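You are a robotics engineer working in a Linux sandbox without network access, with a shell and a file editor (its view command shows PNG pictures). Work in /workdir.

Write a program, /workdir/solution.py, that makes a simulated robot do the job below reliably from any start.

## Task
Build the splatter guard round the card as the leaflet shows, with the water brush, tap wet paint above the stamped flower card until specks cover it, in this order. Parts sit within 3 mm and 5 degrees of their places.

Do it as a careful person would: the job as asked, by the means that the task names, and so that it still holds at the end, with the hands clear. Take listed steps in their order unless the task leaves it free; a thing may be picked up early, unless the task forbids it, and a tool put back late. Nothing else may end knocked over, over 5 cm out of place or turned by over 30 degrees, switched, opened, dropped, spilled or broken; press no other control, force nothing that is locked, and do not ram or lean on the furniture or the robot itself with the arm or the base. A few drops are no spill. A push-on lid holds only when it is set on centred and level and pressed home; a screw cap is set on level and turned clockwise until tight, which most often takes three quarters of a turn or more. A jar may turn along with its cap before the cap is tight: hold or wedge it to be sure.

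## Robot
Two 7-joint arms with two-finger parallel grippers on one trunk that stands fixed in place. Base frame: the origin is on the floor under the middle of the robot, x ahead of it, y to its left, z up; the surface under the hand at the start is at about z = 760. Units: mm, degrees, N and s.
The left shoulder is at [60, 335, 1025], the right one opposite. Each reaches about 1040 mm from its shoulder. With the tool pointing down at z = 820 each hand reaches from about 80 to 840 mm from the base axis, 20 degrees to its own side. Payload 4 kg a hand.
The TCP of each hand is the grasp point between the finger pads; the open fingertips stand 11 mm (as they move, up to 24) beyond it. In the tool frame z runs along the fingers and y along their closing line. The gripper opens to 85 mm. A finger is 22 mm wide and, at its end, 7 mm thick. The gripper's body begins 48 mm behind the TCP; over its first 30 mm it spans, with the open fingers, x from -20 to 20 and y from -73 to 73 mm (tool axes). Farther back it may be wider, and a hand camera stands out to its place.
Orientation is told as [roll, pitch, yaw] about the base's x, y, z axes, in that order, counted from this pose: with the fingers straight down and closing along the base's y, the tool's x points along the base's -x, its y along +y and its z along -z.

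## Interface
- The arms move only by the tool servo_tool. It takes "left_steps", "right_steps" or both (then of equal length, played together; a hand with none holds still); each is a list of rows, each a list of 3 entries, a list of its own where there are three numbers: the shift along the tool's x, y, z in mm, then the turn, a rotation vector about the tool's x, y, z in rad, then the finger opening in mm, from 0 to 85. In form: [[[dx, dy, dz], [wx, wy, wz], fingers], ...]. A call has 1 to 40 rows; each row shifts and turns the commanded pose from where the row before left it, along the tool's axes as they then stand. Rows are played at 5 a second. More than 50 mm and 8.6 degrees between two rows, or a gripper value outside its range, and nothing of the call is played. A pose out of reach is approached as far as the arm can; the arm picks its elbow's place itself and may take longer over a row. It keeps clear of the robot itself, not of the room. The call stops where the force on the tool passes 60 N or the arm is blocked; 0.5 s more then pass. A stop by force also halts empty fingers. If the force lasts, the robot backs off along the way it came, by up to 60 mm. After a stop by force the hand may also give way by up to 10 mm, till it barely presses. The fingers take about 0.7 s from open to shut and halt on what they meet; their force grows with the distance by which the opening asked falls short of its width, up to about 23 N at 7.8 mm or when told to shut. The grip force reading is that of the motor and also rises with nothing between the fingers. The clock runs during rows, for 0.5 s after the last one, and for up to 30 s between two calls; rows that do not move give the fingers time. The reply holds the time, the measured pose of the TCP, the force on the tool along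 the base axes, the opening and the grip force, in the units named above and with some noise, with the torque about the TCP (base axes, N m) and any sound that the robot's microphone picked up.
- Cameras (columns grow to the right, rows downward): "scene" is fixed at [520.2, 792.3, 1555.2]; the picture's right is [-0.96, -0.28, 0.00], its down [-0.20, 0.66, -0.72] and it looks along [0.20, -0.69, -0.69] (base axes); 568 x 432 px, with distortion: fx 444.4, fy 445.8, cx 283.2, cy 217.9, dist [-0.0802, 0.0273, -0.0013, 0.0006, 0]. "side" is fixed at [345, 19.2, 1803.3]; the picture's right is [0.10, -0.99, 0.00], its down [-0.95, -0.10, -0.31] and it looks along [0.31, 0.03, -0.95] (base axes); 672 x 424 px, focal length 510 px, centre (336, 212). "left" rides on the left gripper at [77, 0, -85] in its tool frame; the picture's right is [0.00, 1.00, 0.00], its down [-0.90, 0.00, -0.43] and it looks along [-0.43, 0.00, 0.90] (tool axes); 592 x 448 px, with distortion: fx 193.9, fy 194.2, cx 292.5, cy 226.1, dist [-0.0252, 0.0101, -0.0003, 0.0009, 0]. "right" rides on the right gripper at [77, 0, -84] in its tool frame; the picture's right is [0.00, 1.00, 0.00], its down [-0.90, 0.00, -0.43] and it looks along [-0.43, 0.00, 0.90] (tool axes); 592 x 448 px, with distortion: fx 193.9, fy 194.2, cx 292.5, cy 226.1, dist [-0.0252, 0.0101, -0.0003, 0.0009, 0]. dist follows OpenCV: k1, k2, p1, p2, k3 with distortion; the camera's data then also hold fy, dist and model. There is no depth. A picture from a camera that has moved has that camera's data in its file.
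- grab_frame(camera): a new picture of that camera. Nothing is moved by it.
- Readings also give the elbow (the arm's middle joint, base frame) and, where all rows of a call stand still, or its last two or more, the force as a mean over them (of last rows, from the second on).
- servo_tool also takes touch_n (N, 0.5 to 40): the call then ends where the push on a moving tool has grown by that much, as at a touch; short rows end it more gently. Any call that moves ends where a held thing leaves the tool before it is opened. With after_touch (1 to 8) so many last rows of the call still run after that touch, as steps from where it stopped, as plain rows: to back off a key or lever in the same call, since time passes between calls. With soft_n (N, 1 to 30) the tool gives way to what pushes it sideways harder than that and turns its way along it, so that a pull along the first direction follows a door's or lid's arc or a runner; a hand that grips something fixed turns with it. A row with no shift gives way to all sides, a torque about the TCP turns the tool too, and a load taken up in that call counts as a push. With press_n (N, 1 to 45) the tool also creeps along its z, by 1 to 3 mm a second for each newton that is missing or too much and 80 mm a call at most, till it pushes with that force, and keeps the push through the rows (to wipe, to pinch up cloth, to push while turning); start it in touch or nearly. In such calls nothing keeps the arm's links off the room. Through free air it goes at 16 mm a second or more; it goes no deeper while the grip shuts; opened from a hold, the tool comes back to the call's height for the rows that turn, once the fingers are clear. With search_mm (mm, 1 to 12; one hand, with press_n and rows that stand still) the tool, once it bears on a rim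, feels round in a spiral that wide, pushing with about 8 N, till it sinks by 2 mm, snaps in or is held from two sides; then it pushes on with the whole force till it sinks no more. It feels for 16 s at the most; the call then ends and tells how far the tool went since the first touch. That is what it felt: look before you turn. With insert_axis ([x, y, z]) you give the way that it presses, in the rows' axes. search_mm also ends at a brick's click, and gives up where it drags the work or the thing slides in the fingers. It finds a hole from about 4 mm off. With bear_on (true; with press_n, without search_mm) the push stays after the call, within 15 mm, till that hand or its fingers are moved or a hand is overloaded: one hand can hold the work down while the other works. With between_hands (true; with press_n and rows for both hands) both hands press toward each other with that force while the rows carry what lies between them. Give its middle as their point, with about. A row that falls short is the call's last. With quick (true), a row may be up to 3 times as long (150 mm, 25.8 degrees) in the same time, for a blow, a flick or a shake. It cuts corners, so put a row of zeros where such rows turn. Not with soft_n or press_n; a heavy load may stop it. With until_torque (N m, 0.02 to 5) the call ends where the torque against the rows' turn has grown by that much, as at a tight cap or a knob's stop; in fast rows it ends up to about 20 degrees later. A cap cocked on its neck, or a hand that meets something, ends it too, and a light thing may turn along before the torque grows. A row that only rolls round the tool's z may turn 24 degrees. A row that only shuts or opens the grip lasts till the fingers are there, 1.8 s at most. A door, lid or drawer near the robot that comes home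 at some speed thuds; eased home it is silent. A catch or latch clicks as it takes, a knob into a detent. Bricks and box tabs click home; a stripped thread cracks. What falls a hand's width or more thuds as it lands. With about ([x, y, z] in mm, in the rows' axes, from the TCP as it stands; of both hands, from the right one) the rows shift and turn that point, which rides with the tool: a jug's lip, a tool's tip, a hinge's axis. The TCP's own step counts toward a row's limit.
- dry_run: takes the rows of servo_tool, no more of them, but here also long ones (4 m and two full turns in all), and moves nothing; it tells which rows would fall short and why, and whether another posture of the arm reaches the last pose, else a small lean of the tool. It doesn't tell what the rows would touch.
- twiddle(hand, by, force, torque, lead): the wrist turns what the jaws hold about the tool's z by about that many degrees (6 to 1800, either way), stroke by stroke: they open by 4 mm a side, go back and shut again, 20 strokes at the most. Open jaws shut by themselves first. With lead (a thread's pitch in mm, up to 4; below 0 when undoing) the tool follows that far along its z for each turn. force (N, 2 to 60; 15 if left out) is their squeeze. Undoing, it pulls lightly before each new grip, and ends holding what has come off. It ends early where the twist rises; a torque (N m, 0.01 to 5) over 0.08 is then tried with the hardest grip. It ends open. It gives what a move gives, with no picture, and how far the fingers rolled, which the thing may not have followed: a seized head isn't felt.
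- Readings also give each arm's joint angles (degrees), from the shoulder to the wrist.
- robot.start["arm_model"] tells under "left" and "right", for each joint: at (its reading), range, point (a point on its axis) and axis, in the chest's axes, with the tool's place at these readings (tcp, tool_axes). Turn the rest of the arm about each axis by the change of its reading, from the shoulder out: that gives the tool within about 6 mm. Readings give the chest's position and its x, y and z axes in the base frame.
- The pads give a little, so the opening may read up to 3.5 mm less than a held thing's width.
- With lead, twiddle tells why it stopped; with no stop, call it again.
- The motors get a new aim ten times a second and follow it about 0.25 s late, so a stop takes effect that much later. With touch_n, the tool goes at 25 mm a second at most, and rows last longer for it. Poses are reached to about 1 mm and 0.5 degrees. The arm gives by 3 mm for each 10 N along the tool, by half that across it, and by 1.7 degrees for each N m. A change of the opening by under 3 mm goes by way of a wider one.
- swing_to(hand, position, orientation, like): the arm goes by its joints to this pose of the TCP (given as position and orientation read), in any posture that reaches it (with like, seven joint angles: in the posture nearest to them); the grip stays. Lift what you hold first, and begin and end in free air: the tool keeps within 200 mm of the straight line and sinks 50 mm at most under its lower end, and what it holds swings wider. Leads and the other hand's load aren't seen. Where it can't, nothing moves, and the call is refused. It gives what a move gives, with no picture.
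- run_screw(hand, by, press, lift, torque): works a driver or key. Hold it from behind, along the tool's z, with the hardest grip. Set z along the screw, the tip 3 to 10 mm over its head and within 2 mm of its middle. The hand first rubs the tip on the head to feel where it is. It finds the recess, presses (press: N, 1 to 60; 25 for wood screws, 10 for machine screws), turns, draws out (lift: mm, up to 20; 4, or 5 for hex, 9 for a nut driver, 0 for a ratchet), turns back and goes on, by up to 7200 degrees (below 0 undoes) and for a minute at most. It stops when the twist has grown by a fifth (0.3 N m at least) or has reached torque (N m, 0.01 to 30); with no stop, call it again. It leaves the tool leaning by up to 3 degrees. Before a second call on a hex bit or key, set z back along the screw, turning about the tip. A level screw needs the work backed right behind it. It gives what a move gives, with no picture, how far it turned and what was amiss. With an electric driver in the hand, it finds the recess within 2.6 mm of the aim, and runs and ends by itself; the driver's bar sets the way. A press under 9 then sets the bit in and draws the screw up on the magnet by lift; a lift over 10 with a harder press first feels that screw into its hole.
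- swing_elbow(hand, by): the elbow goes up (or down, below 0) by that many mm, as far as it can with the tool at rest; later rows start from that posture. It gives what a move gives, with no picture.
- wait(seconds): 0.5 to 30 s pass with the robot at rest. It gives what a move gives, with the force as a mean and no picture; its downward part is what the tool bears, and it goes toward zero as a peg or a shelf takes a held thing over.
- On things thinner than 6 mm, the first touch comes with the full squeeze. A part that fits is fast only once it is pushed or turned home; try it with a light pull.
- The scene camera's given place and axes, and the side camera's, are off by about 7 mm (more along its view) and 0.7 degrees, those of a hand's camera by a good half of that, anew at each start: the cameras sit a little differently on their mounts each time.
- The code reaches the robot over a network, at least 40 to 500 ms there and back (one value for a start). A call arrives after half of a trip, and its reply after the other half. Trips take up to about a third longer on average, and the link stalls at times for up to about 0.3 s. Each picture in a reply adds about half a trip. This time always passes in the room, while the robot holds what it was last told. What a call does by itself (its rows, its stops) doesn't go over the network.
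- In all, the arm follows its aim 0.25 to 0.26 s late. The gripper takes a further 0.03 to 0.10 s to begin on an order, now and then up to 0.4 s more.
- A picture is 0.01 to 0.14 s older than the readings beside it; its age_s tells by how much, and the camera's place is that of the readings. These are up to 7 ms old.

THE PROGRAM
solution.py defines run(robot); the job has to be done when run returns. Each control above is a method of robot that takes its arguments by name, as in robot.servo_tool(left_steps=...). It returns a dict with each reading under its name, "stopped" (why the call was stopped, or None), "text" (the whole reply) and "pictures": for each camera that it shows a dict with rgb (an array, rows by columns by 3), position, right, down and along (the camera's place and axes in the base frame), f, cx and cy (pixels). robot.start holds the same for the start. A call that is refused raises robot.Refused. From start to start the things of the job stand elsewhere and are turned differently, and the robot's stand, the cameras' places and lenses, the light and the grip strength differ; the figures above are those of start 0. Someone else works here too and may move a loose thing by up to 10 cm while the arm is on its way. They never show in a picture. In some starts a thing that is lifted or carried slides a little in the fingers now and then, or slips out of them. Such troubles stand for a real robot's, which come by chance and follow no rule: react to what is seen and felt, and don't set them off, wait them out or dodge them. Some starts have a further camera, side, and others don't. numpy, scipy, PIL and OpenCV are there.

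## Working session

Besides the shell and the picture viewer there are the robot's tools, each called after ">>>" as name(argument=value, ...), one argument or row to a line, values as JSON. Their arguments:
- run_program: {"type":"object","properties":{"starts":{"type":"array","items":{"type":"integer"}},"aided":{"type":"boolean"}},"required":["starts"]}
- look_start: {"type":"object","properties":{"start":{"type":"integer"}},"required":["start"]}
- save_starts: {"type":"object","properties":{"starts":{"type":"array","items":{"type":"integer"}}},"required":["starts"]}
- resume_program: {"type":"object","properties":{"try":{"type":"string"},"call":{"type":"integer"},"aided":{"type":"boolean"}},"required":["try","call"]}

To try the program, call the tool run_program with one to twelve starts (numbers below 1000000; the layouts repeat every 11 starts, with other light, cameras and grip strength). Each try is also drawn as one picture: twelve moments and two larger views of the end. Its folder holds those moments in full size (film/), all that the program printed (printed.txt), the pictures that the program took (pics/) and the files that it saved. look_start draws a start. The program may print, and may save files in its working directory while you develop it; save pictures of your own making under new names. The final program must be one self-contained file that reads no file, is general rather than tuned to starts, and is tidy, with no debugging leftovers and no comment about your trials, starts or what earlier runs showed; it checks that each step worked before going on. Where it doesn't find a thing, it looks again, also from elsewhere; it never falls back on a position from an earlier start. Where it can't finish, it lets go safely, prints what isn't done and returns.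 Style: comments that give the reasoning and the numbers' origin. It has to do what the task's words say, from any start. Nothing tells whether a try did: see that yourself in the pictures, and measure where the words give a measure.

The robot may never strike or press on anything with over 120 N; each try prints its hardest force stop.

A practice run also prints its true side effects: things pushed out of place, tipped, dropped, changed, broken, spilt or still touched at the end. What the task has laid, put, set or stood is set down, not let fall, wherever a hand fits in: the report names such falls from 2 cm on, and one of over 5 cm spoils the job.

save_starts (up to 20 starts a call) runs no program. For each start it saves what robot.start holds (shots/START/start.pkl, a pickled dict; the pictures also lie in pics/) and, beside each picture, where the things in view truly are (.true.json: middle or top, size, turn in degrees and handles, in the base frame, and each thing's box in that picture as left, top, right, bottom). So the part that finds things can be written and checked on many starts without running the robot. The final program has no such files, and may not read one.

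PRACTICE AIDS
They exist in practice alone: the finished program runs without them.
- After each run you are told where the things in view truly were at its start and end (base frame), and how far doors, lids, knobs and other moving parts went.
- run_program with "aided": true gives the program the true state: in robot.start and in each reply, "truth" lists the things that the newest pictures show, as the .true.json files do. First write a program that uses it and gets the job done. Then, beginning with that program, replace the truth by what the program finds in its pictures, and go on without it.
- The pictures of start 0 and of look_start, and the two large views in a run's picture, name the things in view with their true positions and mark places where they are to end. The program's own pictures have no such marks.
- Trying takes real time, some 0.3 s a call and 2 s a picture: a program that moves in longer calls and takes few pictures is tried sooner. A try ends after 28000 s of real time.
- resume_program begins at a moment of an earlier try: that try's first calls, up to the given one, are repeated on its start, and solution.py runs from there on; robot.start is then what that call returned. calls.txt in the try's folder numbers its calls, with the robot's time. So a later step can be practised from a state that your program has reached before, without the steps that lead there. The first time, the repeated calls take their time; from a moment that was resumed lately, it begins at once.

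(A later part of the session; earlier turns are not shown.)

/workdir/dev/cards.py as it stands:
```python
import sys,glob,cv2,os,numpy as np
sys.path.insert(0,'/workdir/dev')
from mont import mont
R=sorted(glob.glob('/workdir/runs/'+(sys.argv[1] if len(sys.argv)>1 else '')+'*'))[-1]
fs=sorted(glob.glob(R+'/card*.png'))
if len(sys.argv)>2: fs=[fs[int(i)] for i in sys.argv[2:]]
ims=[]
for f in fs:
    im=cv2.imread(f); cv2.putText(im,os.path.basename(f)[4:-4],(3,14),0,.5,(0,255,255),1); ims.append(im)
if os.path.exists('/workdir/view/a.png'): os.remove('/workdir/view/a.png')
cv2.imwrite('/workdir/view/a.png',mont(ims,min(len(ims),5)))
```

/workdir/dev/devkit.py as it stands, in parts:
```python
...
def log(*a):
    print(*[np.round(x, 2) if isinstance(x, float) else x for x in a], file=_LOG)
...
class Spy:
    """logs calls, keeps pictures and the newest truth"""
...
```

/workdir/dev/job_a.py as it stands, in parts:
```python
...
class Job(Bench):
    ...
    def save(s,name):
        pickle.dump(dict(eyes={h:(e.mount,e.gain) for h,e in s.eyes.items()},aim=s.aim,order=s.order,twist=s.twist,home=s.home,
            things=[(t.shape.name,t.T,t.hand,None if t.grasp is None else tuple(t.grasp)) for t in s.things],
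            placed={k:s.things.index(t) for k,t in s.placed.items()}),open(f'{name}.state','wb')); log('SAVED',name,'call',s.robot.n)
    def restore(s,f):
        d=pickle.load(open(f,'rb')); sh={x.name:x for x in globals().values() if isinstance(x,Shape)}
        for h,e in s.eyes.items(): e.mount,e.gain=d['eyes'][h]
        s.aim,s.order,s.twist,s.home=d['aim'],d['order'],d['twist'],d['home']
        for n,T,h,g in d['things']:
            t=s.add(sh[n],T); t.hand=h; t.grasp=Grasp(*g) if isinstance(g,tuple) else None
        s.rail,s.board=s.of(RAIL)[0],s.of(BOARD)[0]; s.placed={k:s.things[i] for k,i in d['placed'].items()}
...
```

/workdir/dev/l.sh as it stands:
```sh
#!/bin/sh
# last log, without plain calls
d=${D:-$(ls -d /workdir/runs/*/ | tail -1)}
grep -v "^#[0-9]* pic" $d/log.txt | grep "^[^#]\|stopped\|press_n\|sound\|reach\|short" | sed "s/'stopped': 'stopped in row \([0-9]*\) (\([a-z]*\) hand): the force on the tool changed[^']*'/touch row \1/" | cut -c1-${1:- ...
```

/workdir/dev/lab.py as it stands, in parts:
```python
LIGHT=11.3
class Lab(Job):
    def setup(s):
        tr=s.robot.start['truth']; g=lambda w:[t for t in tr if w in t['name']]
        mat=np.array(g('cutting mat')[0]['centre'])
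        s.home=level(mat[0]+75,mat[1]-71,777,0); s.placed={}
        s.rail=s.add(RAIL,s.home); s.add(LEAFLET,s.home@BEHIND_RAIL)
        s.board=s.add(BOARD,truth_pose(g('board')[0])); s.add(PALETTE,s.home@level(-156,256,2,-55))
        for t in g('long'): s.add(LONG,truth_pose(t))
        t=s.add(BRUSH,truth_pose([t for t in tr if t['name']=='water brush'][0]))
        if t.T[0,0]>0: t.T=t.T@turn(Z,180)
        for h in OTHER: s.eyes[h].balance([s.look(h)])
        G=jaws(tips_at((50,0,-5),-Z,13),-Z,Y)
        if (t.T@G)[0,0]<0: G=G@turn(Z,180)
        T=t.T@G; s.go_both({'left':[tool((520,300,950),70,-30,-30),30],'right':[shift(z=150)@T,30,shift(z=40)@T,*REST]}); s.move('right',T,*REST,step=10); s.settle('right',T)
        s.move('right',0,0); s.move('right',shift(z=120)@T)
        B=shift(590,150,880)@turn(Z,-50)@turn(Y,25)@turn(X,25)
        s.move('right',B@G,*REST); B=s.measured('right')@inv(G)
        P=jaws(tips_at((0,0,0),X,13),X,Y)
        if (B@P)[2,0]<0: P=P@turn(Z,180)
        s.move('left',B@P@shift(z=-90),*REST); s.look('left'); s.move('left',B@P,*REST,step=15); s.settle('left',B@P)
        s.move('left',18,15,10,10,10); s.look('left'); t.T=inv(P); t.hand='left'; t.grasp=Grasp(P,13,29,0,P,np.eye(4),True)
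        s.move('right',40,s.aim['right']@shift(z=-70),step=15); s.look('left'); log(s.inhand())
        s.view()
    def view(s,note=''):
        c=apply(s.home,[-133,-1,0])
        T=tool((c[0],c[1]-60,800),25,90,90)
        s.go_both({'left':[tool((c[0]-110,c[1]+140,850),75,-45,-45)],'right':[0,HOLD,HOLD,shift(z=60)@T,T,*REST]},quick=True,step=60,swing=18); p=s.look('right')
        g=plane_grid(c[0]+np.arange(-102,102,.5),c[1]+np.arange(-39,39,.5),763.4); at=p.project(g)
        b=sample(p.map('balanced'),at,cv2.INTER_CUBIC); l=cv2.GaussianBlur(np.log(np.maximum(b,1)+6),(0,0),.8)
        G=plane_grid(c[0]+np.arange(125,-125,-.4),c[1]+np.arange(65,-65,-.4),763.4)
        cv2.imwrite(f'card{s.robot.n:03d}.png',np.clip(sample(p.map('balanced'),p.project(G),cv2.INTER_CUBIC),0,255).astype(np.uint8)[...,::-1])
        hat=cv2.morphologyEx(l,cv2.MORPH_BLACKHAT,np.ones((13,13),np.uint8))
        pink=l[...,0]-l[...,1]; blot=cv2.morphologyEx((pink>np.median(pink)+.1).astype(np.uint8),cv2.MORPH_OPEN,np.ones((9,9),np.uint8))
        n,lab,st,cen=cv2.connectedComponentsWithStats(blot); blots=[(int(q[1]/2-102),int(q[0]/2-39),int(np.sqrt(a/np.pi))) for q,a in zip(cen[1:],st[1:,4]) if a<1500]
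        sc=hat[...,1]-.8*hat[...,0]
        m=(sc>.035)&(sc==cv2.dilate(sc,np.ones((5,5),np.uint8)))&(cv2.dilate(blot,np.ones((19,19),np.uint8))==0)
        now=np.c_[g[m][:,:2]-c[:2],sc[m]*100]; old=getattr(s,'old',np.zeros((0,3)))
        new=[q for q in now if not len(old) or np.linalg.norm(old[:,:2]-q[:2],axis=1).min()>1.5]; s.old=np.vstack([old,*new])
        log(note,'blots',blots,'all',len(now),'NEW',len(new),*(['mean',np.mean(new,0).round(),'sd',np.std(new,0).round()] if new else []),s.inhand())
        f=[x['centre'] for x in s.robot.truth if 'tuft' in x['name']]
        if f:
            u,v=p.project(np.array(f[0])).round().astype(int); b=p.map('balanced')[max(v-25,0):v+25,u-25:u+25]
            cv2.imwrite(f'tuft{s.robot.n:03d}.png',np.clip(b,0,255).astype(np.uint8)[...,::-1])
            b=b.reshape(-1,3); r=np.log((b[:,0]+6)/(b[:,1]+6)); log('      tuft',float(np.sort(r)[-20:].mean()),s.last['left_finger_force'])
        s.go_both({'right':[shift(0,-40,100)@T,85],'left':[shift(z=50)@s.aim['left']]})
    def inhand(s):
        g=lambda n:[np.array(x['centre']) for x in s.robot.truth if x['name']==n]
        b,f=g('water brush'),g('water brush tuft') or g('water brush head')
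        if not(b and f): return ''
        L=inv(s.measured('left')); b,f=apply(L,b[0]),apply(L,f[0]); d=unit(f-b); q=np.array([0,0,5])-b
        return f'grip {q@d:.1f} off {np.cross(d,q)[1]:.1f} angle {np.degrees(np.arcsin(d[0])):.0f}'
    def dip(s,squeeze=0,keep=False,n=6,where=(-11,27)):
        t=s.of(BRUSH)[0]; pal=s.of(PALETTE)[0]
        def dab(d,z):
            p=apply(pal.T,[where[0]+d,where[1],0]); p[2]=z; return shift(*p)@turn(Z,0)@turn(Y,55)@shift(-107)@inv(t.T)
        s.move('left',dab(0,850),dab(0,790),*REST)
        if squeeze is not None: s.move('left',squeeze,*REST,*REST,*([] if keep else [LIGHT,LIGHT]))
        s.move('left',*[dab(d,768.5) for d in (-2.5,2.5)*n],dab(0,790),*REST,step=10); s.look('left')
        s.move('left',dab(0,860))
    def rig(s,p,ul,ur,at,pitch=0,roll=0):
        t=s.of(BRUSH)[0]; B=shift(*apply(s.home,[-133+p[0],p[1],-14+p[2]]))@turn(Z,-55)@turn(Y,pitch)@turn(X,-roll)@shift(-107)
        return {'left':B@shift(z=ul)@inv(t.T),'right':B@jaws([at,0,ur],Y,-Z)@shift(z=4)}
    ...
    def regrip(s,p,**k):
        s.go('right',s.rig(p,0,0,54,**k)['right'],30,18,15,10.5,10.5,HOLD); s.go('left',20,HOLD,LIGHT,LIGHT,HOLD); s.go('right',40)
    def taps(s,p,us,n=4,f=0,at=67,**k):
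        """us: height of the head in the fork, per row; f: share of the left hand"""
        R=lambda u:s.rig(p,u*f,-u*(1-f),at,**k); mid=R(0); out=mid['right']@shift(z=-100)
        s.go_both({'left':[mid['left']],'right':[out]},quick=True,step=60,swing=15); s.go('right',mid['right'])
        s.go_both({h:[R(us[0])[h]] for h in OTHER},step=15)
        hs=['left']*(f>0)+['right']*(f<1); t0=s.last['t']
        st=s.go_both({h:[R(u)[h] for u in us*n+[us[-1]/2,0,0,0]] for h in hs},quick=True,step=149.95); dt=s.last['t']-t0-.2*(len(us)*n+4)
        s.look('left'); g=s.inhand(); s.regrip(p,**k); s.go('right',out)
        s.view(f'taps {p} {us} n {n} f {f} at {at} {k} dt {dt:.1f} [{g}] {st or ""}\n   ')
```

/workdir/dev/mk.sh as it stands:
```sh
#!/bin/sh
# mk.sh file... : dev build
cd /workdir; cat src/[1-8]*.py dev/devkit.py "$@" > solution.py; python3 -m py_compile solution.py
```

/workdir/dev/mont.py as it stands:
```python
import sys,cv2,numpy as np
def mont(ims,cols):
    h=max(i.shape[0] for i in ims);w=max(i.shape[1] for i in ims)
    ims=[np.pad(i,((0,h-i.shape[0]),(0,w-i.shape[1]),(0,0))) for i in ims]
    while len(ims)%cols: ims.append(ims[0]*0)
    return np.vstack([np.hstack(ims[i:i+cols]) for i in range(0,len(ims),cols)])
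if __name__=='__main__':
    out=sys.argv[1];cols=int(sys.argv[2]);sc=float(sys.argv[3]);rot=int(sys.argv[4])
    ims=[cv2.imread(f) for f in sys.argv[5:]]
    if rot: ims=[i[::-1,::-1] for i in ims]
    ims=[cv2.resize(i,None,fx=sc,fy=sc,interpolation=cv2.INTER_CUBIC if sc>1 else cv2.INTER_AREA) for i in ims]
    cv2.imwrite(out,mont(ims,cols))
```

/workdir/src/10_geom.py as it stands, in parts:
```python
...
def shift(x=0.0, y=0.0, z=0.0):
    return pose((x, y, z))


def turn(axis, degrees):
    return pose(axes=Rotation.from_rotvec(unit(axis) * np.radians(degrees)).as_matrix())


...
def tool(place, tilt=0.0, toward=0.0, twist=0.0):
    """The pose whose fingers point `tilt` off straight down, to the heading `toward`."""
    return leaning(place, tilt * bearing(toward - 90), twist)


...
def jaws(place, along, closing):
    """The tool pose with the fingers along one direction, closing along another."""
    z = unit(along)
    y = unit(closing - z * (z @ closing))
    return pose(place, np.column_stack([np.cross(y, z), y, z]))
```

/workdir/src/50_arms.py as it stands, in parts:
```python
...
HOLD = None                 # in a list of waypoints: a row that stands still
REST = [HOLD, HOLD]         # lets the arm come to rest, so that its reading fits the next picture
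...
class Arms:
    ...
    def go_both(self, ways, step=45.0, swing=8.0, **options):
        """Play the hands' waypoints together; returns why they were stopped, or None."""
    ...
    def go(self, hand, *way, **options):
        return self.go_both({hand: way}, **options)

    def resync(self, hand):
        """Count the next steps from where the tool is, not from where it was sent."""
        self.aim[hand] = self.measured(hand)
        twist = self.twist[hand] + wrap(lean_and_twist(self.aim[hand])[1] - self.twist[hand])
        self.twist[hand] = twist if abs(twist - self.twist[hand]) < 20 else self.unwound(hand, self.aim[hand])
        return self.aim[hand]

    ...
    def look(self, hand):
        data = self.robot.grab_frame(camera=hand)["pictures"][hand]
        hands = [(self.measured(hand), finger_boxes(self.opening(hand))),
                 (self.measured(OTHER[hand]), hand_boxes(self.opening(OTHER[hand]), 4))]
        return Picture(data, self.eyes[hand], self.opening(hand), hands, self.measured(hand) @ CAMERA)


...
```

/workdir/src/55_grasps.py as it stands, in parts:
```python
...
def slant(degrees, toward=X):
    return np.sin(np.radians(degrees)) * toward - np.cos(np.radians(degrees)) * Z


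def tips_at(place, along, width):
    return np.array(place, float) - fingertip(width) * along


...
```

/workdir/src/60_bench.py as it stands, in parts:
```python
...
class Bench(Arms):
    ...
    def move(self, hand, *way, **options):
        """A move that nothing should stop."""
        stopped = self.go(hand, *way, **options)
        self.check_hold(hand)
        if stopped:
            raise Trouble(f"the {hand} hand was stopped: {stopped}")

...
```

```bash
cd /workdir; python3 - <<'EOF'
s=open('dev/lab.py').read()
s=s.replace("LIGHT=11.3","LIGHT=11.4")
s=s.replace("s.move('right',0,0); s.move('right',shift(z=120)@T)","s.move('right',18,15,11,11,11); s.move('right',shift(z=120)@T)")
s=s.replace("turn(Z,-50)@turn(Y,25)@turn(X,25)","turn(Z,-50)@turn(Y,5)@turn(X,65)")
s=s.replace("P=jaws(tips_at((0,0,0),X,13),X,Y)","P=jaws((-22,0,-2),slant(60),Y)@shift(z=-7)")
s=s.replace("s.move('left',18,15,10,10,10)","s.move('left',18,15,LIGHT,LIGHT,LIGHT)")
s=s.replace("turn(Z,0)@turn(Y,55)","turn(Z,0)@turn(Y,50)")
s=s.replace("tool((c[0]-110,c[1]+140,850),75,-45,-45)","tool((c[0]-110,c[1]+140,830),57,-45,-45)")
s=s.replace("q=np.array([0,0,5])-b","q=np.array([0,0,7])-b")
s+='''    def shake(s,p,Sl,Sr,n=8,w=85,at=67,**k):
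        R=lambda u:s.rig(p,u*Sl/2,-u*Sr/2,at,**k); mid=R(0); out=mid['right']@shift(z=-100)
        s.go_both({'left':[mid['left']],'right':[out,w]},quick=True,step=60,swing=15); s.go('right',mid['right'])
        hs=['left']*(Sl>0)+['right']*(Sr>0); t0=s.last['t']; us=[.5]+[(-1)**(i+1) for i in range(n)]+[-.4*(-1)**n,0,0,0]
        st=s.go_both({h:[R(u)[h] for u in us] for h in hs},quick=True,step=149.95); dt=s.last['t']-t0-.2*len(us)
        s.look('right'); g=s.inhand(); s.go('right',16,16,40,out)
        s.view(f'shake {p} {Sl} {Sr} n {n} w {w} at {at} {k} dt {dt:.1f} [{g}] {st or ""}\\n   ')
'''
open('dev/lab.py','w').write(s)
EOF
cat > dev/main_a.py <<'EOF'
def run(robot):
    j=Lab(Spy(robot)); j.setup(); j.save('a'); j.dip(); j.save('b'); j.view()
    K=dict(pitch=5,roll=20)
    j.shake((-65,0,140),90,90,**K)
    j.shake((0,0,140),0,149,w=65,**K)
    j.shake((55,10,140),149,0,w=65,**K)
    j.shake((-30,0,140),100,100,**K)
    j.shake((30,0,140),80,80,**K)
    j.dip(None); j.view()
    j.go('left',HOLD); j.save('c')
EOF
dev/mk.sh dev/job_a.py dev/lab.py dev/main_a.py
```

```text
(no output)
```

>>> run_program(
  starts=[3],
  aided=true,
)

```text
start 3: the program ran to its end; ended at 166 s after 77 calls; force stops 0; side effects: none; picture: runs/047_start3/film.png
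truly, at the start (base frame, mm): grooved post middle [653.0, -344.0, 801.0], turned 88.0 degrees; long guard panel middle [591.0, -85.0, 805.0], turned 0.0 degrees; grooved post middle [608.0, -352.0, 801.0], turned -80.0 degrees; long guard panel middle [591.0, -123.0, 805.0], turned 0.0 degrees; short guard panel middle [587.0, -161.0, 798.0], turned 0.0 degrees; wooden guard brace middle [587.0, -250.0, 774.0], turned 0.0 degrees; wooden tapping rod middle [587.0, -286.0, 786.0], turned -90.0 degrees; water brush middle [610.0, 16.0, 770.0], turned 90.0 degrees; stamped flower card middle [643.0, 178.0, 763.0], its own corners [[535.0, 222.0, 763.0], [536.0, 133.0, 763.0], [752.0, 135.0, 763.0], [751.0, 223.0, 763.0]], 100% lying open; small project board middle [587.0, -185.0, 773.0], turned -90.0 degrees; water brush head middle [540.0, 16.0, 770.0], turned 90.0 degrees; sponge middle [745.0, -425.0, 776.0]; paper towel middle [775.0, -280.0, 760.0], its own corners [[721.0, -219.0, 760.0], [710.0, -329.0, 760.0], [829.0, -341.0, 760.0], [840.0, -232.0, 760.0]], 100% lying open; cutting mat middle [701.0, 250.0, 761.0], turned -90.0 degrees; rinse jar middle [800.0, -150.0, 801.0], turned -90.0 degrees
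truly, at the end (base frame, mm): grooved post middle [653.0, -344.0, 801.0], turned 88.0 degrees; long guard panel middle [591.0, -85.0, 805.0], turned 0.0 degrees; grooved post middle [608.0, -352.0, 801.0], turned -80.0 degrees; long guard panel middle [591.0, -123.0, 805.0], turned 0.0 degrees; short guard panel middle [587.0, -161.0, 798.0], turned 0.0 degrees; wooden guard brace middle [587.0, -250.0, 774.0], turned 0.0 degrees; wooden tapping rod middle [587.0, -286.0, 786.0], turned -90.0 degrees; water brush middle [602.0, 157.0, 770.0], turned 67.0 degrees; stamped flower card middle [643.0, 179.0, 763.0], its own corners [[535.0, 222.0, 763.0], [536.0, 134.0, 763.0], [752.0, 136.0, 763.0], [751.0, 224.0, 763.0]], 100% lying open; water brush head middle [666.0, 130.0, 770.0], turned 67.0 degrees; porcelain palette middle [620.0, 435.0, 771.0], turned -55.0 degrees; green guard rail middle [776.0, 179.0, 770.0], turned -90.0 degrees; cutting mat middle [701.0, 250.0, 761.0], turned -90.0 degrees; brush cover middle [856.0, -6.0, 771.0], turned 20.0 degrees; splatter guard leaflet middle [884.0, 260.0, 902.0], turned -90.0 degrees; rinse jar middle [800.0, -150.0, 801.0], turned -90.0 degrees
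truly, parts that move: water brush tuft turns from 0 (shut) to 65 (open) degrees: -0.1 at the start, -0.1 to 0.2 on the way, 0.2 at the end; heat tool switch slides from 0 (shut) to 8 (open) mm: 0 at the start, 0 to 0 on the way, 0 at the end
```

```bash
cd /workdir; dev/l.sh 250; python3 dev/cards.py 047 2 3 4 5 6
```

```text
#8 t20.8  L11 [518.8, 294.3, 948.2] F[0.6, -0.1, -0.2] w29.8 q[-74, 74, -81, 145, -11, -38, 90]  {'left hand out of reach, approached as far as the arm can': 'row 1 (row 1: joint 4 at its end (1 is at the shoulder); short by 7.0 mm and 3.0 degrees)'}
#10 t22.0  L12 [523.6, 289.2, 945.7] F[0.0, -0.1, 0.3] w29.8 q[-72, 76, -82, 145, -14, -40, 97]  {'left hand out of reach, approached as far as the arm can': 'row 1 (row 1: joint 4 at its end (1 is at the shoulder); short by 8.0 mm and 3.0 degrees)'}
#11 t22.9  L10 [527.3, 282.8, 941.6] F[0.3, 0.5, -1.1] w29.8 q[-70, 78, -82, 145, -14, -43, 101]  {'left hand out of reach, approached as far as the arm can': 'row 1 (row 1: joint 4 at its end (1 is at the shoulder); short by 9.0 mm and 4.0 degrees)'
#12 t23.8  L9 [530.7, 277.4, 938.9] F[0.1, 0.7, -0.1] w29.8 q[-69, 80, -82, 145, -14, -45, 105]  {'left hand out of reach, approached as far as the arm can': 'row 1 (row 1: joint 4 at its end (1 is at the shoulder); short by 13.0 mm and 5.0 degrees)'
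#13 t24.6  L9 [535.7, 270.6, 934.9] F[0.1, 0.7, -0.3] w29.8 q[-66, 81, -83, 145, -16, -48, 110]  {'left hand out of reach, approached as far as the arm can': 'row 1 (row 1: joint 4 at its end (1 is at the shoulder); short by 10.0 mm and 4.0 degrees)'
#14 t25.5  L9 [539.5, 264.1, 930.5] F[0.4, 0.7, 0.6] w29.8 q[-64, 83, -83, 145, -16, -51, 115]  {'left hand out of reach, approached as far as the arm can': 'row 1 (row 1: joint 4 at its end (1 is at the shoulder); short by 8.0 mm and 4.0 degrees)'} 
grip -110.0 off 133.8 angle 21
 blots [] all 19 NEW 19 mean [-66.   2.  11.] sd [ 9. 10. 12.] grip -147.6 off 57.0 angle 33
      tuft 0.38 0.0
SAVED a call 21
SAVED b call 26
 blots [] all 18 NEW 8 mean [-44. -19.   5.] sd [12.  9.  1.] grip -147.2 off 57.1 angle 33
      tuft 0.41 0.2
shake (-65, 0, 140) 90 90 n 8 w 85 at 67 {'pitch': 5, 'roll': 20} dt 0.8 [grip -156.6 off 138.8 angle 39] 
    blots [] all 20 NEW 3 mean [-41. -22.   5.] sd [6. 5. 1.] grip -145.1 off 54.0 angle 33
      tuft 0.43 0.1
shake (0, 0, 140) 0 149 n 8 w 65 at 67 {'pitch': 5, 'roll': 20} dt 2.0 [grip -101.7 off 151.7 angle 40] 
    blots [] all 21 NEW 18 mean [-69.  -0.  13.] sd [12. 11. 11.] grip -139.7 off 54.8 angle 32
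      tuft 0.42 0.1
shake (55, 10, 140) 149 0 n 8 w 65 at 67 {'pitch': 5, 'roll': 20} dt 1.8 [grip -55.8 off 164.4 angle 40] 
    blots [] all 15 NEW 1 mean [-55. -14.   5.] sd [0. 0. 0.] grip -141.5 off 53.2 angle 32
      tuft 0.44 0.0
shake (-30, 0, 140) 100 100 n 8 w 85 at 67 {'pitch': 5, 'roll': 20} dt 0.9 [grip -123.8 off 145.8 angle 40] 
    blots [] all 13 NEW 9 mean [-70. -10.   7.] sd [21. 13.  3.] grip -135.9 off 52.2 angle 32
      tuft 0.43 0.2
shake (30, 0, 140) 80 80 n 8 w 85 at 67 {'pitch': 5, 'roll': 20} dt 0.9 [grip -64.3 off 157.9 angle 40] 
    blots [] all 16 NEW 14 mean [-68. -14.   8.] sd [25. 11.  7.] grip -127.5 off 53.5 angle 31
      tuft 0.44 0.0
 blots [] all 15 NEW 11 mean [-50. -19.  13.] sd [44. 15. 13.] grip -119.6 off 51.4 angle 30
      tuft 0.45 0.0
SAVED c call 77
```

```bash
cd /workdir; sed -i 's/B=shift(590,150,880)/B=shift(640,130,880)/; s/tool((520,300,950),70,-30,-30)/tool((560,280,950),55,-45,-45)/' dev/lab.py
sed -i 's/j.shake((0,0,140),0,149,w=65/j.shake((0,0,140),0,100,w=45/; s/149,0,w=65/100,0,w=45/' dev/main_a.py;  dev/mk.sh dev/job_a.py dev/lab.py dev/main_a.py
```

```text
(no output)
```

>>> run_program(
  starts=[3],
  aided=true,
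)

```text
start 3: the program ran to its end; ended at 169 s after 74 calls; force stops 1, the hardest at 60 N; side effects: water brush/cap was dropped, not set down; picture: runs/048_start3/film.png
truly, at the start (base frame, mm): grooved post middle [653.0, -344.0, 801.0], turned 88.0 degrees; long guard panel middle [591.0, -85.0, 805.0], turned 0.0 degrees; grooved post middle [608.0, -352.0, 801.0], turned -80.0 degrees; long guard panel middle [591.0, -123.0, 805.0], turned 0.0 degrees; short guard panel middle [587.0, -161.0, 798.0], turned 0.0 degrees; wooden guard brace middle [587.0, -250.0, 774.0], turned 0.0 degrees; wooden tapping rod middle [587.0, -286.0, 786.0], turned -90.0 degrees; water brush middle [610.0, 16.0, 770.0], turned 90.0 degrees; stamped flower card middle [643.0, 178.0, 763.0], its own corners [[535.0, 222.0, 763.0], [536.0, 133.0, 763.0], [752.0, 135.0, 763.0], [751.0, 223.0, 763.0]], 100% lying open; small project board middle [587.0, -185.0, 773.0], turned -90.0 degrees; water brush head middle [540.0, 16.0, 770.0], turned 90.0 degrees; sponge middle [745.0, -425.0, 776.0]; paper towel middle [775.0, -280.0, 760.0], its own corners [[721.0, -219.0, 760.0], [710.0, -329.0, 760.0], [829.0, -341.0, 760.0], [840.0, -232.0, 760.0]], 100% lying open; cutting mat middle [701.0, 250.0, 761.0], turned -90.0 degrees; rinse jar middle [800.0, -150.0, 801.0], turned -90.0 degrees
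truly, at the end (base frame, mm): grooved post middle [653.0, -344.0, 801.0], turned 88.0 degrees; long guard panel middle [591.0, -85.0, 805.0], turned 0.0 degrees; grooved post middle [608.0, -352.0, 801.0], turned -80.0 degrees; long guard panel middle [591.0, -123.0, 805.0], turned 0.0 degrees; short guard panel middle [587.0, -161.0, 798.0], turned 0.0 degrees; wooden guard brace middle [587.0, -250.0, 774.0], turned 0.0 degrees; wooden tapping rod middle [587.0, -286.0, 786.0], turned -90.0 degrees; water brush middle [657.0, 230.0, 770.0], turned -170.0 degrees; stamped flower card middle [643.0, 178.0, 763.0], its own corners [[535.0, 222.0, 763.0], [536.0, 133.0, 763.0], [752.0, 134.0, 763.0], [751.0, 223.0, 763.0]], 100% lying open; water brush head middle [668.0, 161.0, 770.0], turned -170.0 degrees; porcelain palette middle [620.0, 435.0, 771.0], turned -55.0 degrees; green guard rail middle [776.0, 179.0, 770.0], turned -90.0 degrees; cutting mat middle [701.0, 250.0, 761.0], turned -90.0 degrees; brush cover middle [856.0, -6.0, 771.0], turned 20.0 degrees; rinse jar middle [800.0, -150.0, 801.0], turned -90.0 degrees; splatter guard leaflet middle [884.0, 260.0, 902.0], turned -90.0 degrees
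truly, parts that move: water brush tuft turns from 0 (shut) to 65 (open) degrees: 0.1 at the start, -0.2 to 0.1 on the way, 0 at the end
```

```bash
cd /workdir; dev/l.sh 250; python3 dev/cards.py 048 2 3 4 5 6
```

```text
#8 t26.0  L10 [546.9, 210.5, 922.0] F[0.6, -0.1, -0.2] w29.8 q[-49, 82, -85, 145, -22, -66, 140]  {'left hand out of reach, approached as far as the arm can': 'row 6 (row 6: joint 4 at its end (1 is at the shoulder); short by 5.0 mm and 3.0 degrees)'
grip -22.9 off -3.3 angle 30
 blots [] all 0 NEW 0 grip -23.4 off -2.9 angle 30
      tuft 0.94 4.5
SAVED a call 18
SAVED b call 23
 blots [] all 0 NEW 0 grip -23.5 off -2.3 angle 30
      tuft 0.84 4.6
shake (-65, 0, 140) 90 90 n 8 w 85 at 67 {'pitch': 5, 'roll': 20} dt 0.9 [grip -27.0 off -0.4 angle 22] 
    blots [] all 34 NEW 34 mean [-50. -12.  13.] sd [37. 17.  7.] grip -27.3 off 1.4 angle 29
      tuft 0.5 4.5
shake (0, 0, 140) 0 100 n 8 w 45 at 67 {'pitch': 5, 'roll': 20} dt 1.6 [grip -30.0 off 11.0 angle 47] 
    blots [] all 41 NEW 9 mean [-37.   5.  11.] sd [31. 25.  7.] grip -31.9 off 9.9 angle 38
      tuft 0.35 4.6
shake (55, 10, 140) 100 0 n 8 w 45 at 67 {'pitch': 5, 'roll': 20} dt 0.8 [grip -35.4 off 10.5 angle 33] 
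    blots [] all 46 NEW 6 mean [ 44. -10.  10.] sd [16. 17.  4.] grip -34.6 off 10.7 angle 36
      tuft 0.25 4.7
shake (-30, 0, 140) 100 100 n 8 w 85 at 67 {'pitch': 5, 'roll': 20} dt 0.9 [grip -44.6 off 17.4 angle 42] 
    blots [] all 51 NEW 5 mean [-44.  -1.   6.] sd [19. 22.  1.] grip -44.1 off 16.9 angle 44
      tuft 0.17 4.8
#61 t143.9  L13 [590.8, 287.0, 901.0] F[0.5, -0.5, -0.7] w10.7 q[-59, 63, -62, 100, -9, 34, 70] R13 [662.6, 215.9, 899.6] F[-1.0, 1.3, 0.8] w85.3 q[71, 63, 45, 91, 9, -34, -142] {'quick': 1.0} {'stopped': 'stopped in row 8 (left hand): the held thing
#64 t151.3  L15 [533.1, 315.5, 827.0] F[-0.1, -0.5, -0.4] w10.7 q[-71, 72, -62, 126, -1, -5, 89] R15 [638.1, 112.3, 789.2] F[0.0, -0.6, 1.9] w0.2 q[44, 69, 45, 52, 111, -72, -90] {'quick': 1.0} {'stopped': 'stopped in row 15 (right hand): the force o
shake (30, 0, 140) 80 80 n 8 w 85 at 67 {'pitch': 5, 'roll': 20} dt -0.5 [grip -61.6 off 87.3 angle 23] stopped in row 8 (left hand): the held thing left the tool; the commanded pose is now the measured one
    blots [] all 83 NEW 33 mean [22. -3.  9.] sd [ 8. 21.  5.] grip -100.2 off 43.4 angle 26
      tuft 0.15 0.0
 blots [] all 83 NEW 11 mean [24. -8.  8.] sd [ 5. 18.  3.] grip -103.8 off 45.7 angle 26
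      tuft 0.13 0.0
SAVED c call 74
```

```bash
cd /workdir; python3 - <<'EOF'
s=open('dev/lab.py').read()
s=s.replace("shift(z=60)@T,T,*REST]},quick=True,step=60,swing=18); p=s.look('right')","shift(z=60)@T]},quick=True,step=50,swing=12); s.go('right',T,*REST); p=s.look('right')")
s=s.replace("s.look('left'); g=s.inhand(); s.regrip(p,**k); s.go('right',out)","s.go('right',16,16,40,out)").replace("{us} n {n} f {f} at {at} {k} dt {dt:.1f} [{g}] {st or \"\"}\\n   '","{name} f {f} at {at} {k} dt {dt:.1f} {st or \"\"}\\n   '").replace("def taps(s,p,us,n=4,","def taps(s,name,p,us,n=1,")
open('dev/lab.py','w').write(s)
EOF
cat > dev/main_a.py <<'EOF'
def run(robot):
    j=Lab(Spy(robot)); j.restore('/workdir/runs/048_start3/b.state'); j.resync('left')
    Ss=[96,104,99,107,101,97,105,100,108,102]
    one=[u for S in Ss for t in [36+(S-72)*.3] for u in (t,t,t-S,t-S,t-S*.75,t-S*.3,t-S*.12)]
    two=[u for i,S in enumerate(Ss+[100]) for u in [S/2*(-1)**i]*3]
    K=dict(pitch=5,roll=15)
    j.taps('one',(-55,0,130),one,f=1,**K)
    j.taps('one',(0,0,130),one,f=0,**K)
    j.taps('two',(50,10,130),two,f=0,**K)
    j.taps('two',(-25,0,130),two,f=1,**K)
    j.dip(None); j.view()
    j.taps('one',(25,0,130),one,f=.5,**K)
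    j.taps('one',(-60,0,130),one,f=1,at=52,**K)
    j.taps('one',(50,10,130),one,f=1,at=80,**K)
    j.taps('one',(0,0,130),one,f=1,at=35,**K)
    j.go('left',HOLD); j.save('c')
EOF
dev/mk.sh dev/job_a.py dev/lab.py dev/main_a.py
```

```text
(no output)
```

>>> resume_program(
  try="048_start3",
  call=23,
  aided=true,
)

```text
start 3: the program ran to its end; ended at 326 s after 87 calls; force stops 0; side effects: none; picture: runs/049_start3/film.png
truly, at the start (base frame, mm): grooved post middle [653.0, -344.0, 801.0], turned 88.0 degrees; long guard panel middle [591.0, -85.0, 805.0], turned 0.0 degrees; grooved post middle [608.0, -352.0, 801.0], turned -80.0 degrees; long guard panel middle [591.0, -123.0, 805.0], turned 0.0 degrees; short guard panel middle [587.0, -161.0, 798.0], turned 0.0 degrees; wooden guard brace middle [587.0, -250.0, 774.0], turned 0.0 degrees; wooden tapping rod middle [587.0, -286.0, 786.0], turned -90.0 degrees; water brush middle [610.0, 16.0, 770.0], turned 90.0 degrees; stamped flower card middle [643.0, 178.0, 763.0], its own corners [[535.0, 222.0, 763.0], [536.0, 133.0, 763.0], [752.0, 135.0, 763.0], [751.0, 223.0, 763.0]], 100% lying open; small project board middle [587.0, -185.0, 773.0], turned -90.0 degrees; water brush head middle [540.0, 16.0, 770.0], turned 90.0 degrees; sponge middle [745.0, -425.0, 776.0]; paper towel middle [775.0, -280.0, 760.0], its own corners [[721.0, -219.0, 760.0], [710.0, -329.0, 760.0], [829.0, -341.0, 760.0], [840.0, -232.0, 760.0]], 100% lying open; cutting mat middle [701.0, 250.0, 761.0], turned -90.0 degrees; rinse jar middle [800.0, -150.0, 801.0], turned -90.0 degrees
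truly, at the end (base frame, mm): grooved post middle [653.0, -344.0, 801.0], turned 88.0 degrees; long guard panel middle [591.0, -85.0, 805.0], turned 0.0 degrees; grooved post middle [608.0, -352.0, 801.0], turned -80.0 degrees; long guard panel middle [591.0, -123.0, 805.0], turned 0.0 degrees; short guard panel middle [587.0, -161.0, 798.0], turned 0.0 degrees; wooden guard brace middle [587.0, -250.0, 774.0], turned 0.0 degrees; wooden tapping rod middle [587.0, -286.0, 786.0], turned -90.0 degrees; water brush middle [579.0, 273.0, 875.0], turned -135.0 degrees; stamped flower card middle [643.0, 178.0, 763.0], its own corners [[535.0, 222.0, 763.0], [536.0, 133.0, 763.0], [752.0, 135.0, 763.0], [751.0, 223.0, 763.0]], 100% lying open; water brush head middle [628.0, 224.0, 876.0], turned -135.0 degrees; water brush tuft middle [650.0, 202.0, 877.0], turned to 0.0 degrees (shut 0.0, open 65.0); porcelain palette middle [624.0, 433.0, 771.0], turned -56.0 degrees; green guard rail middle [776.0, 179.0, 770.0], turned -90.0 degrees; cutting mat middle [701.0, 250.0, 761.0], turned -90.0 degrees; brush cover middle [856.0, -6.0, 771.0], turned 20.0 degrees; rinse jar middle [800.0, -150.0, 801.0], turned -90.0 degrees
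truly, parts that move: water brush tuft turns from 0 (shut) to 65 (open) degrees: -0 at the start, -0.1 to 0.2 on the way, 0 at the end
```

```bash
cd /workdir; dev/l.sh 250; python3 dev/cards.py 049 0 1 3 6 8
```

```text
taps (-55, 0, 130) one f 1 at 67 {'pitch': 5, 'roll': 15} dt 2.0 
    blots [] all 11 NEW 11 mean [-79.   1.  18.] sd [13. 15.  8.] grip -24.7 off -0.0 angle 32
      tuft 0.8 4.6
taps (0, 0, 130) one f 0 at 67 {'pitch': 5, 'roll': 15} dt 1.5 
    blots [] all 14 NEW 4 mean [-14.  -8.  11.] sd [42. 18.  8.] grip -27.6 off 4.8 angle 35
      tuft 0.68 4.5
taps (50, 10, 130) two f 0 at 67 {'pitch': 5, 'roll': 15} dt 0.7 
    blots [] all 29 NEW 17 mean [44. -8. 13.] sd [12. 16.  8.] grip -32.6 off 4.1 angle 33
      tuft 0.54 5.0
taps (-25, 0, 130) two f 1 at 67 {'pitch': 5, 'roll': 15} dt 1.1 
    blots [] all 31 NEW 1 mean [ 37. -21.  18.] sd [0. 0. 0.] grip -34.0 off 6.3 angle 34
      tuft 0.48 5.0
 blots [] all 32 NEW 2 mean [58.  1.  4.] sd [8. 5. 0.] grip -34.2 off 6.3 angle 35
      tuft 0.83 4.5
taps (25, 0, 130) one f 0.5 at 67 {'pitch': 5, 'roll': 15} dt 1.4 
    blots [] all 30 NEW 1 mean [-102.   10.    4.] sd [0. 0. 0.] grip -37.0 off 8.4 angle 37
      tuft 0.75 5.1
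taps (-60, 0, 130) one f 1 at 52 {'pitch': 5, 'roll': 15} dt 1.6 
    blots [] all 42 NEW 10 mean [-75. -15.  18.] sd [12. 16. 10.] grip -42.0 off 8.7 angle 38
      tuft 0.68 4.3
taps (50, 10, 130) one f 1 at 80 {'pitch': 5, 'roll': 15} dt 1.5 
    blots [] all 56 NEW 19 mean [ 42. -13.  15.] sd [11. 11.  7.] grip -44.2 off 11.3 angle 37
      tuft 0.63 4.9
taps (0, 0, 130) one f 1 at 35 {'pitch': 5, 'roll': 15} dt 1.5 
    blots [] all 68 NEW 14 mean [ 16. -11.  14.] sd [43. 21.  6.] grip -55.0 off 1.1 angle 34
      tuft 0.4 4.8
SAVED c call 87
```

```bash
cd /workdir; python3 - <<'EOF'
s=open('dev/lab.py').read()
s=s.replace("def view(s,note=''):","def view(s,note='',come=True,leave=True):")
s=s.replace("        s.go_both({'left':[tool((c[0]-110","        if come: s.go_both({'left':[tool((c[0]-110").replace("s.go('right',T,*REST); p=s.look('right')","s.go('right',T,*REST)\n        p=s.look('right')")
s=s.replace("        s.go_both({'right':[shift(0,-40,100)@T,85]","        if leave: s.go_both({'right':[shift(0,-40,100)@T,85]")
open('dev/lab.py','w').write(s)
EOF
cat > dev/main_a.py <<'EOF'
def run(robot):
    j=Lab(Spy(robot)); j.restore('/workdir/runs/048_start3/a.state'); j.resync('left'); j.view(leave=False)
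    orders=[(10,2),(9,2),(8,2),(8,2),(8,20),(6,2),(0,2),(0,2),(0,2),(0,20),(8,2),(8,2),(8,2),(8,2)]
    for i,(o,n) in enumerate(orders):
        j.go('left',j.rig((-95+14*i,30,30),0,0,67,pitch=10)['left'],HOLD,*([o] if o<8.4 else [o,o]),*[HOLD]*n); f=j.last['left_finger_force']; j.view(f'order {o} n {n} F {f}',False,False)
        j.go('left',LIGHT,LIGHT,HOLD); j.view('  relaxed',False,False)
EOF
dev/mk.sh dev/job_a.py dev/lab.py dev/main_a.py
```

```text
(no output)
```

>>> resume_program(
  try="048_start3",
  call=18,
  aided=true,
)

```text
start 3: the program ran to its end; ended at 110 s after 59 calls; force stops 0; side effects: none; picture: runs/050_start3/film.png
truly, at the start (base frame, mm): grooved post middle [653.0, -344.0, 801.0], turned 88.0 degrees; long guard panel middle [591.0, -85.0, 805.0], turned 0.0 degrees; grooved post middle [608.0, -352.0, 801.0], turned -80.0 degrees; long guard panel middle [591.0, -123.0, 805.0], turned 0.0 degrees; short guard panel middle [587.0, -161.0, 798.0], turned 0.0 degrees; wooden guard brace middle [587.0, -250.0, 774.0], turned 0.0 degrees; wooden tapping rod middle [587.0, -286.0, 786.0], turned -90.0 degrees; water brush middle [610.0, 16.0, 770.0], turned 90.0 degrees; stamped flower card middle [643.0, 178.0, 763.0], its own corners [[535.0, 222.0, 763.0], [536.0, 133.0, 763.0], [752.0, 135.0, 763.0], [751.0, 223.0, 763.0]], 100% lying open; small project board middle [587.0, -185.0, 773.0], turned -90.0 degrees; water brush head middle [540.0, 16.0, 770.0], turned 90.0 degrees; sponge middle [745.0, -425.0, 776.0]; paper towel middle [775.0, -280.0, 760.0], its own corners [[721.0, -219.0, 760.0], [710.0, -329.0, 760.0], [829.0, -341.0, 760.0], [840.0, -232.0, 760.0]], 100% lying open; cutting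 mat middle [701.0, 250.0, 761.0], turned -90.0 degrees; rinse jar middle [800.0, -150.0, 801.0], turned -90.0 degrees
truly, at the end (base frame, mm): grooved post middle [653.0, -344.0, 801.0], turned 88.0 degrees; long guard panel middle [591.0, -85.0, 805.0], turned 0.0 degrees; grooved post middle [608.0, -352.0, 801.0], turned -80.0 degrees; long guard panel middle [591.0, -123.0, 805.0], turned 0.0 degrees; short guard panel middle [587.0, -161.0, 798.0], turned 0.0 degrees; wooden guard brace middle [587.0, -250.0, 774.0], turned 0.0 degrees; wooden tapping rod middle [587.0, -286.0, 786.0], turned -90.0 degrees; water brush middle [670.0, 295.0, 812.0], turned -145.0 degrees; stamped flower card middle [643.0, 178.0, 763.0], its own corners [[535.0, 222.0, 763.0], [536.0, 133.0, 763.0], [752.0, 135.0, 763.0], [751.0, 223.0, 763.0]], 100% lying open; water brush head middle [710.0, 239.0, 800.0], turned -145.0 degrees; cutting mat middle [701.0, 250.0, 761.0], turned -90.0 degrees; water brush tuft middle [727.0, 213.0, 794.0], turned to 0.0 degrees (shut 0.0, open 65.0); porcelain palette middle [620.0, 435.0, 771.0], turned -55.0 degrees; green guard rail middle [776.0, 179.0, 770.0], turned -90.0 degrees; splatter guard leaflet middle [884.0, 260.0, 902.0], turned -90.0 degrees; brush cover middle [856.0, -6.0, 771.0], turned 20.0 degrees
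truly, parts that move: water brush tuft turns from 0 (shut) to 65 (open) degrees: 0 at the start, 0 to 0 on the way, 0 at the end
```

```bash
cd /workdir; dev/l.sh 250 | sed 's/all [0-9]* NEW.*grip/grip/' | paste - - ; python3 dev/cards.py 050 8 12 16 20 28
```

```text
 blots [] grip -22.9 off -3.0 angle 30	      tuft 0.97 5.1
order 10 n 2 F 7.8 blots [] grip -22.2 off -3.1 angle 30	      tuft 0.69 7.8
  relaxed blots [] grip -22.2 off -3.1 angle 30	      tuft 0.71 2.9
order 9 n 2 F 12.0 blots [] grip -23.3 off -2.6 angle 30	      tuft 0.65 12.0
  relaxed blots [] grip -23.2 off -2.6 angle 30	      tuft 0.65 4.5
order 8 n 2 F 14.2 blots [(-67, 30, 11)] grip -22.9 off -2.2 angle 30	      tuft 0.39 14.2
  relaxed blots [(-67, 30, 11)] grip -23.0 off -2.4 angle 30	      tuft 0.38 4.0
order 8 n 2 F 14.4 blots [(-67, 30, 12), (-52, 29, 9)] grip -22.8 off -2.0 angle 30	      tuft 0.49 14.4
  relaxed blots [(-67, 30, 12), (-52, 29, 9)] grip -22.8 off -2.0 angle 30	      tuft 0.49 4.1
order 8 n 20 F 14.6 blots [(-67, 30, 12), (-52, 29, 9)] grip -22.9 off -2.3 angle 30	      tuft 0.59 14.6
  relaxed blots [(-67, 30, 12), (-52, 29, 9)] grip -22.8 off -2.5 angle 30	      tuft 0.59 3.4
order 6 n 2 F 16.2 blots [(-67, 30, 12), (-52, 29, 9)] grip -23.0 off -2.2 angle 30	      tuft 0.16 16.2
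  relaxed blots [(-67, 30, 12), (-52, 29, 9)] grip -23.0 off -2.2 angle 30	      tuft 0.16 4.3
order 0 n 2 F 26.7 blots [(-67, 30, 12), (-52, 29, 9)] grip -23.0 off -3.4 angle 29	      tuft 0.09 26.7
  relaxed blots [(-67, 30, 12), (-52, 29, 10)] grip -23.2 off -2.2 angle 30	      tuft 0.07 4.7
order 0 n 2 F 26.7 blots [(-67, 29, 11), (-52, 29, 9)] grip -22.5 off -3.0 angle 30	      tuft 0.07 26.7
  relaxed blots [(-67, 30, 11), (-52, 29, 9)] grip -22.5 off -3.1 angle 30	      tuft 0.06 4.3
order 0 n 2 F 27.1 blots [(-67, 30, 11), (-52, 29, 9)] grip -22.9 off -3.0 angle 29	      tuft 0.07 27.1
  relaxed blots [(-67, 30, 11), (-52, 29, 9)] grip -22.9 off -3.0 angle 29	      tuft 0.07 4.9
order 0 n 20 F 26.7 blots [(-67, 30, 11), (-52, 29, 9)] grip -22.5 off -3.0 angle 29	      tuft 0.08 26.7
  relaxed blots [(-67, 30, 11), (-52, 29, 9)] grip -22.5 off -3.0 angle 29	      tuft 0.07 4.7
order 8 n 2 F 14.4 blots [(-67, 30, 11), (-52, 29, 9)] grip -22.6 off -3.1 angle 30	      tuft 0.07 14.4
  relaxed blots [(-67, 30, 11), (-52, 29, 9)] grip -22.6 off -3.2 angle 30	      tuft 0.09 4.0
order 8 n 2 F 14.5 blots [(-67, 30, 11), (-52, 29, 9)] grip -22.3 off -3.1 angle 30	      tuft 0.07 14.5
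  relaxed blots [(-67, 30, 12), (-52, 29, 9)] grip -22.3 off -3.1 angle 30	      tuft 0.07 4.5
order 8 n 2 F 15.2 blots [(-67, 30, 12), (-52, 29, 9)] grip -22.6 off -3.1 angle 30	      tuft 0.07 15.2
  relaxed blots [(-67, 30, 12), (-52, 29, 9)] grip -22.6 off -3.1 angle 30	      tuft 0.07 4.0
order 8 n 2 F 15.3 blots [(-67, 30, 12), (-52, 29, 9)] grip -22.5 off -2.5 angle 30	      tuft 0.08 15.3
  relaxed blots [(-67, 30, 12), (-52, 29, 9)] grip -22.5 off -2.5 angle 30	      tuft 0.08 3.8
```

View /workdir/view/a.png

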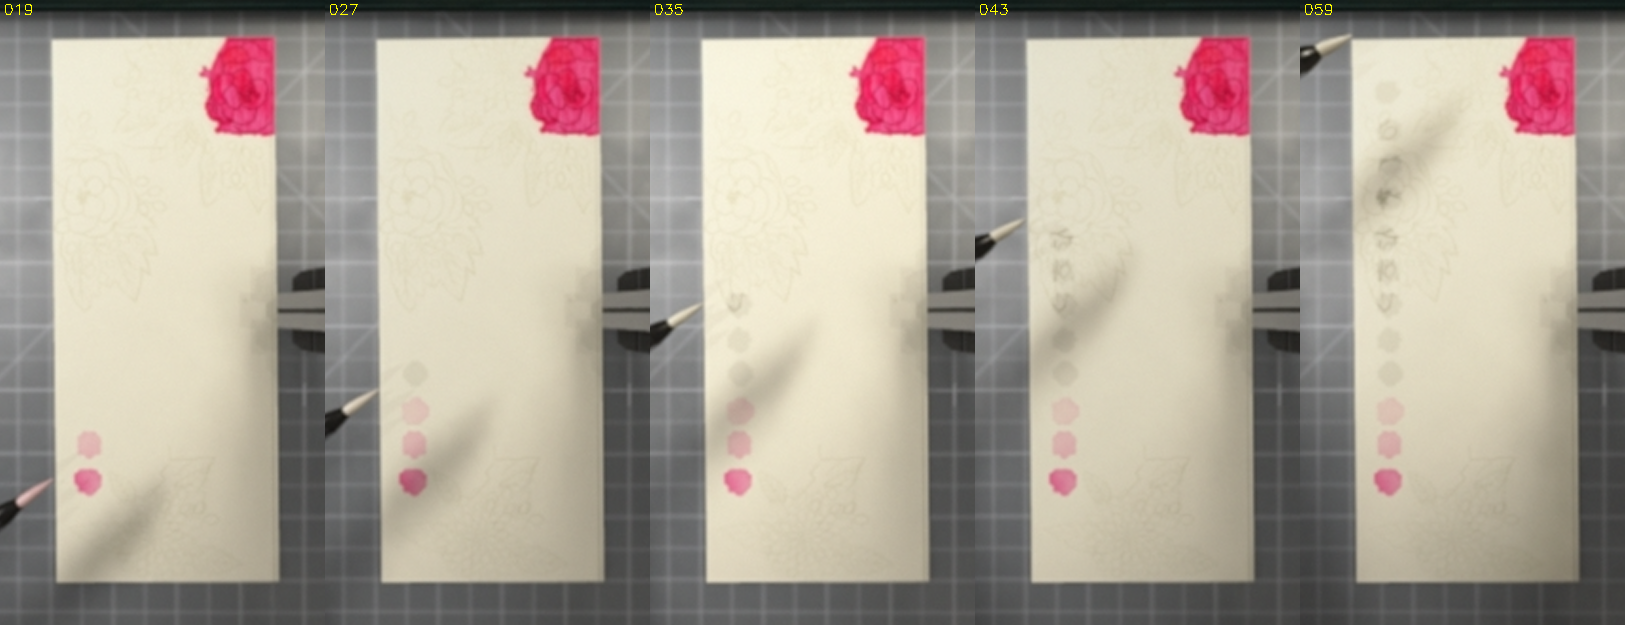

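```bash
cd /workdir; python3 - <<'EOF'
s=open('dev/lab.py').read()
s=s.replace("""        s.move('left',dab(0,850),dab(0,790),*REST)
        if squeeze is not None: s.move('left',squeeze,*REST,*REST,*([] if keep else [LIGHT,LIGHT]))
        s.move('left',*[dab(d,768.5)""","""        s.move('left',dab(0,850),dab(0,790),HOLD)
        if squeeze is not None: s.move('left',shift(*(-45*pal.T[:3,1]))@dab(0,790),HOLD,squeeze,*REST,*REST,LIGHT,LIGHT,*REST,dab(0,790),HOLD)
        s.move('left',*[dab(d,767.5)""")
s=s.replace("        return f'grip {q@d:.1f}","        s.grip=q@d; return f'grip {q@d:.1f}")
s=s.replace("s.look('right'); g=s.inhand(); s.go('right',16,16,40,out)","s.look('right'); g=s.inhand(); s.go('right',out)")
s+='''    def reseat(s,want=-17,light=None):
        R=s.rig((-20,-110,130),0,0,56,pitch=0,roll=10); out=R['right']@shift(z=-90)
        s.go_both({'left':[shift(y=80)@R['left']],'right':[out,70]}); s.go('left',R['left']); s.go('right',R['right'],30,20,16.5,13,13,HOLD); s.look('right'); a=s.inhand()
        s.go('left',15,HOLD,R['left']@shift(z=want-s.grip),*REST,LIGHT,LIGHT,HOLD); s.go('right',40,out); s.look('right'); log('reseat',a,'->',s.inhand())
        s.go('left',shift(y=100)@R['left'])
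'''
open('dev/lab.py','w').write(s)
EOF
cat > dev/main_a.py <<'EOF'
def run(robot):
    global LIGHT
    j=Lab(Spy(robot)); j.restore('/workdir/runs/040_start3/a.state'); j.resync('left')
    K=dict(pitch=0,roll=15)
    j.dip(); j.save('b'); j.view()
    j.shake((-55,10,130),84,84,**K); j.shake((0,10,130),78,78,**K); j.shake((50,15,130),84,84,**K)
    LIGHT=11.9; j.reseat(); j.dip(None); j.view()
    j.shake((-30,10,130),84,84,**K); j.shake((25,10,130),90,90,**K)
    LIGHT=11.5; j.reseat(); j.dip(None); j.view()
    j.shake((-55,10,130),84,84,at=78,**K); j.shake((50,10,130),78,78,at=50,**K)
    j.go('left',HOLD); j.save('c')
EOF
dev/mk.sh dev/job_a.py dev/lab.py dev/main_a.py
```

```text
(no output)
```

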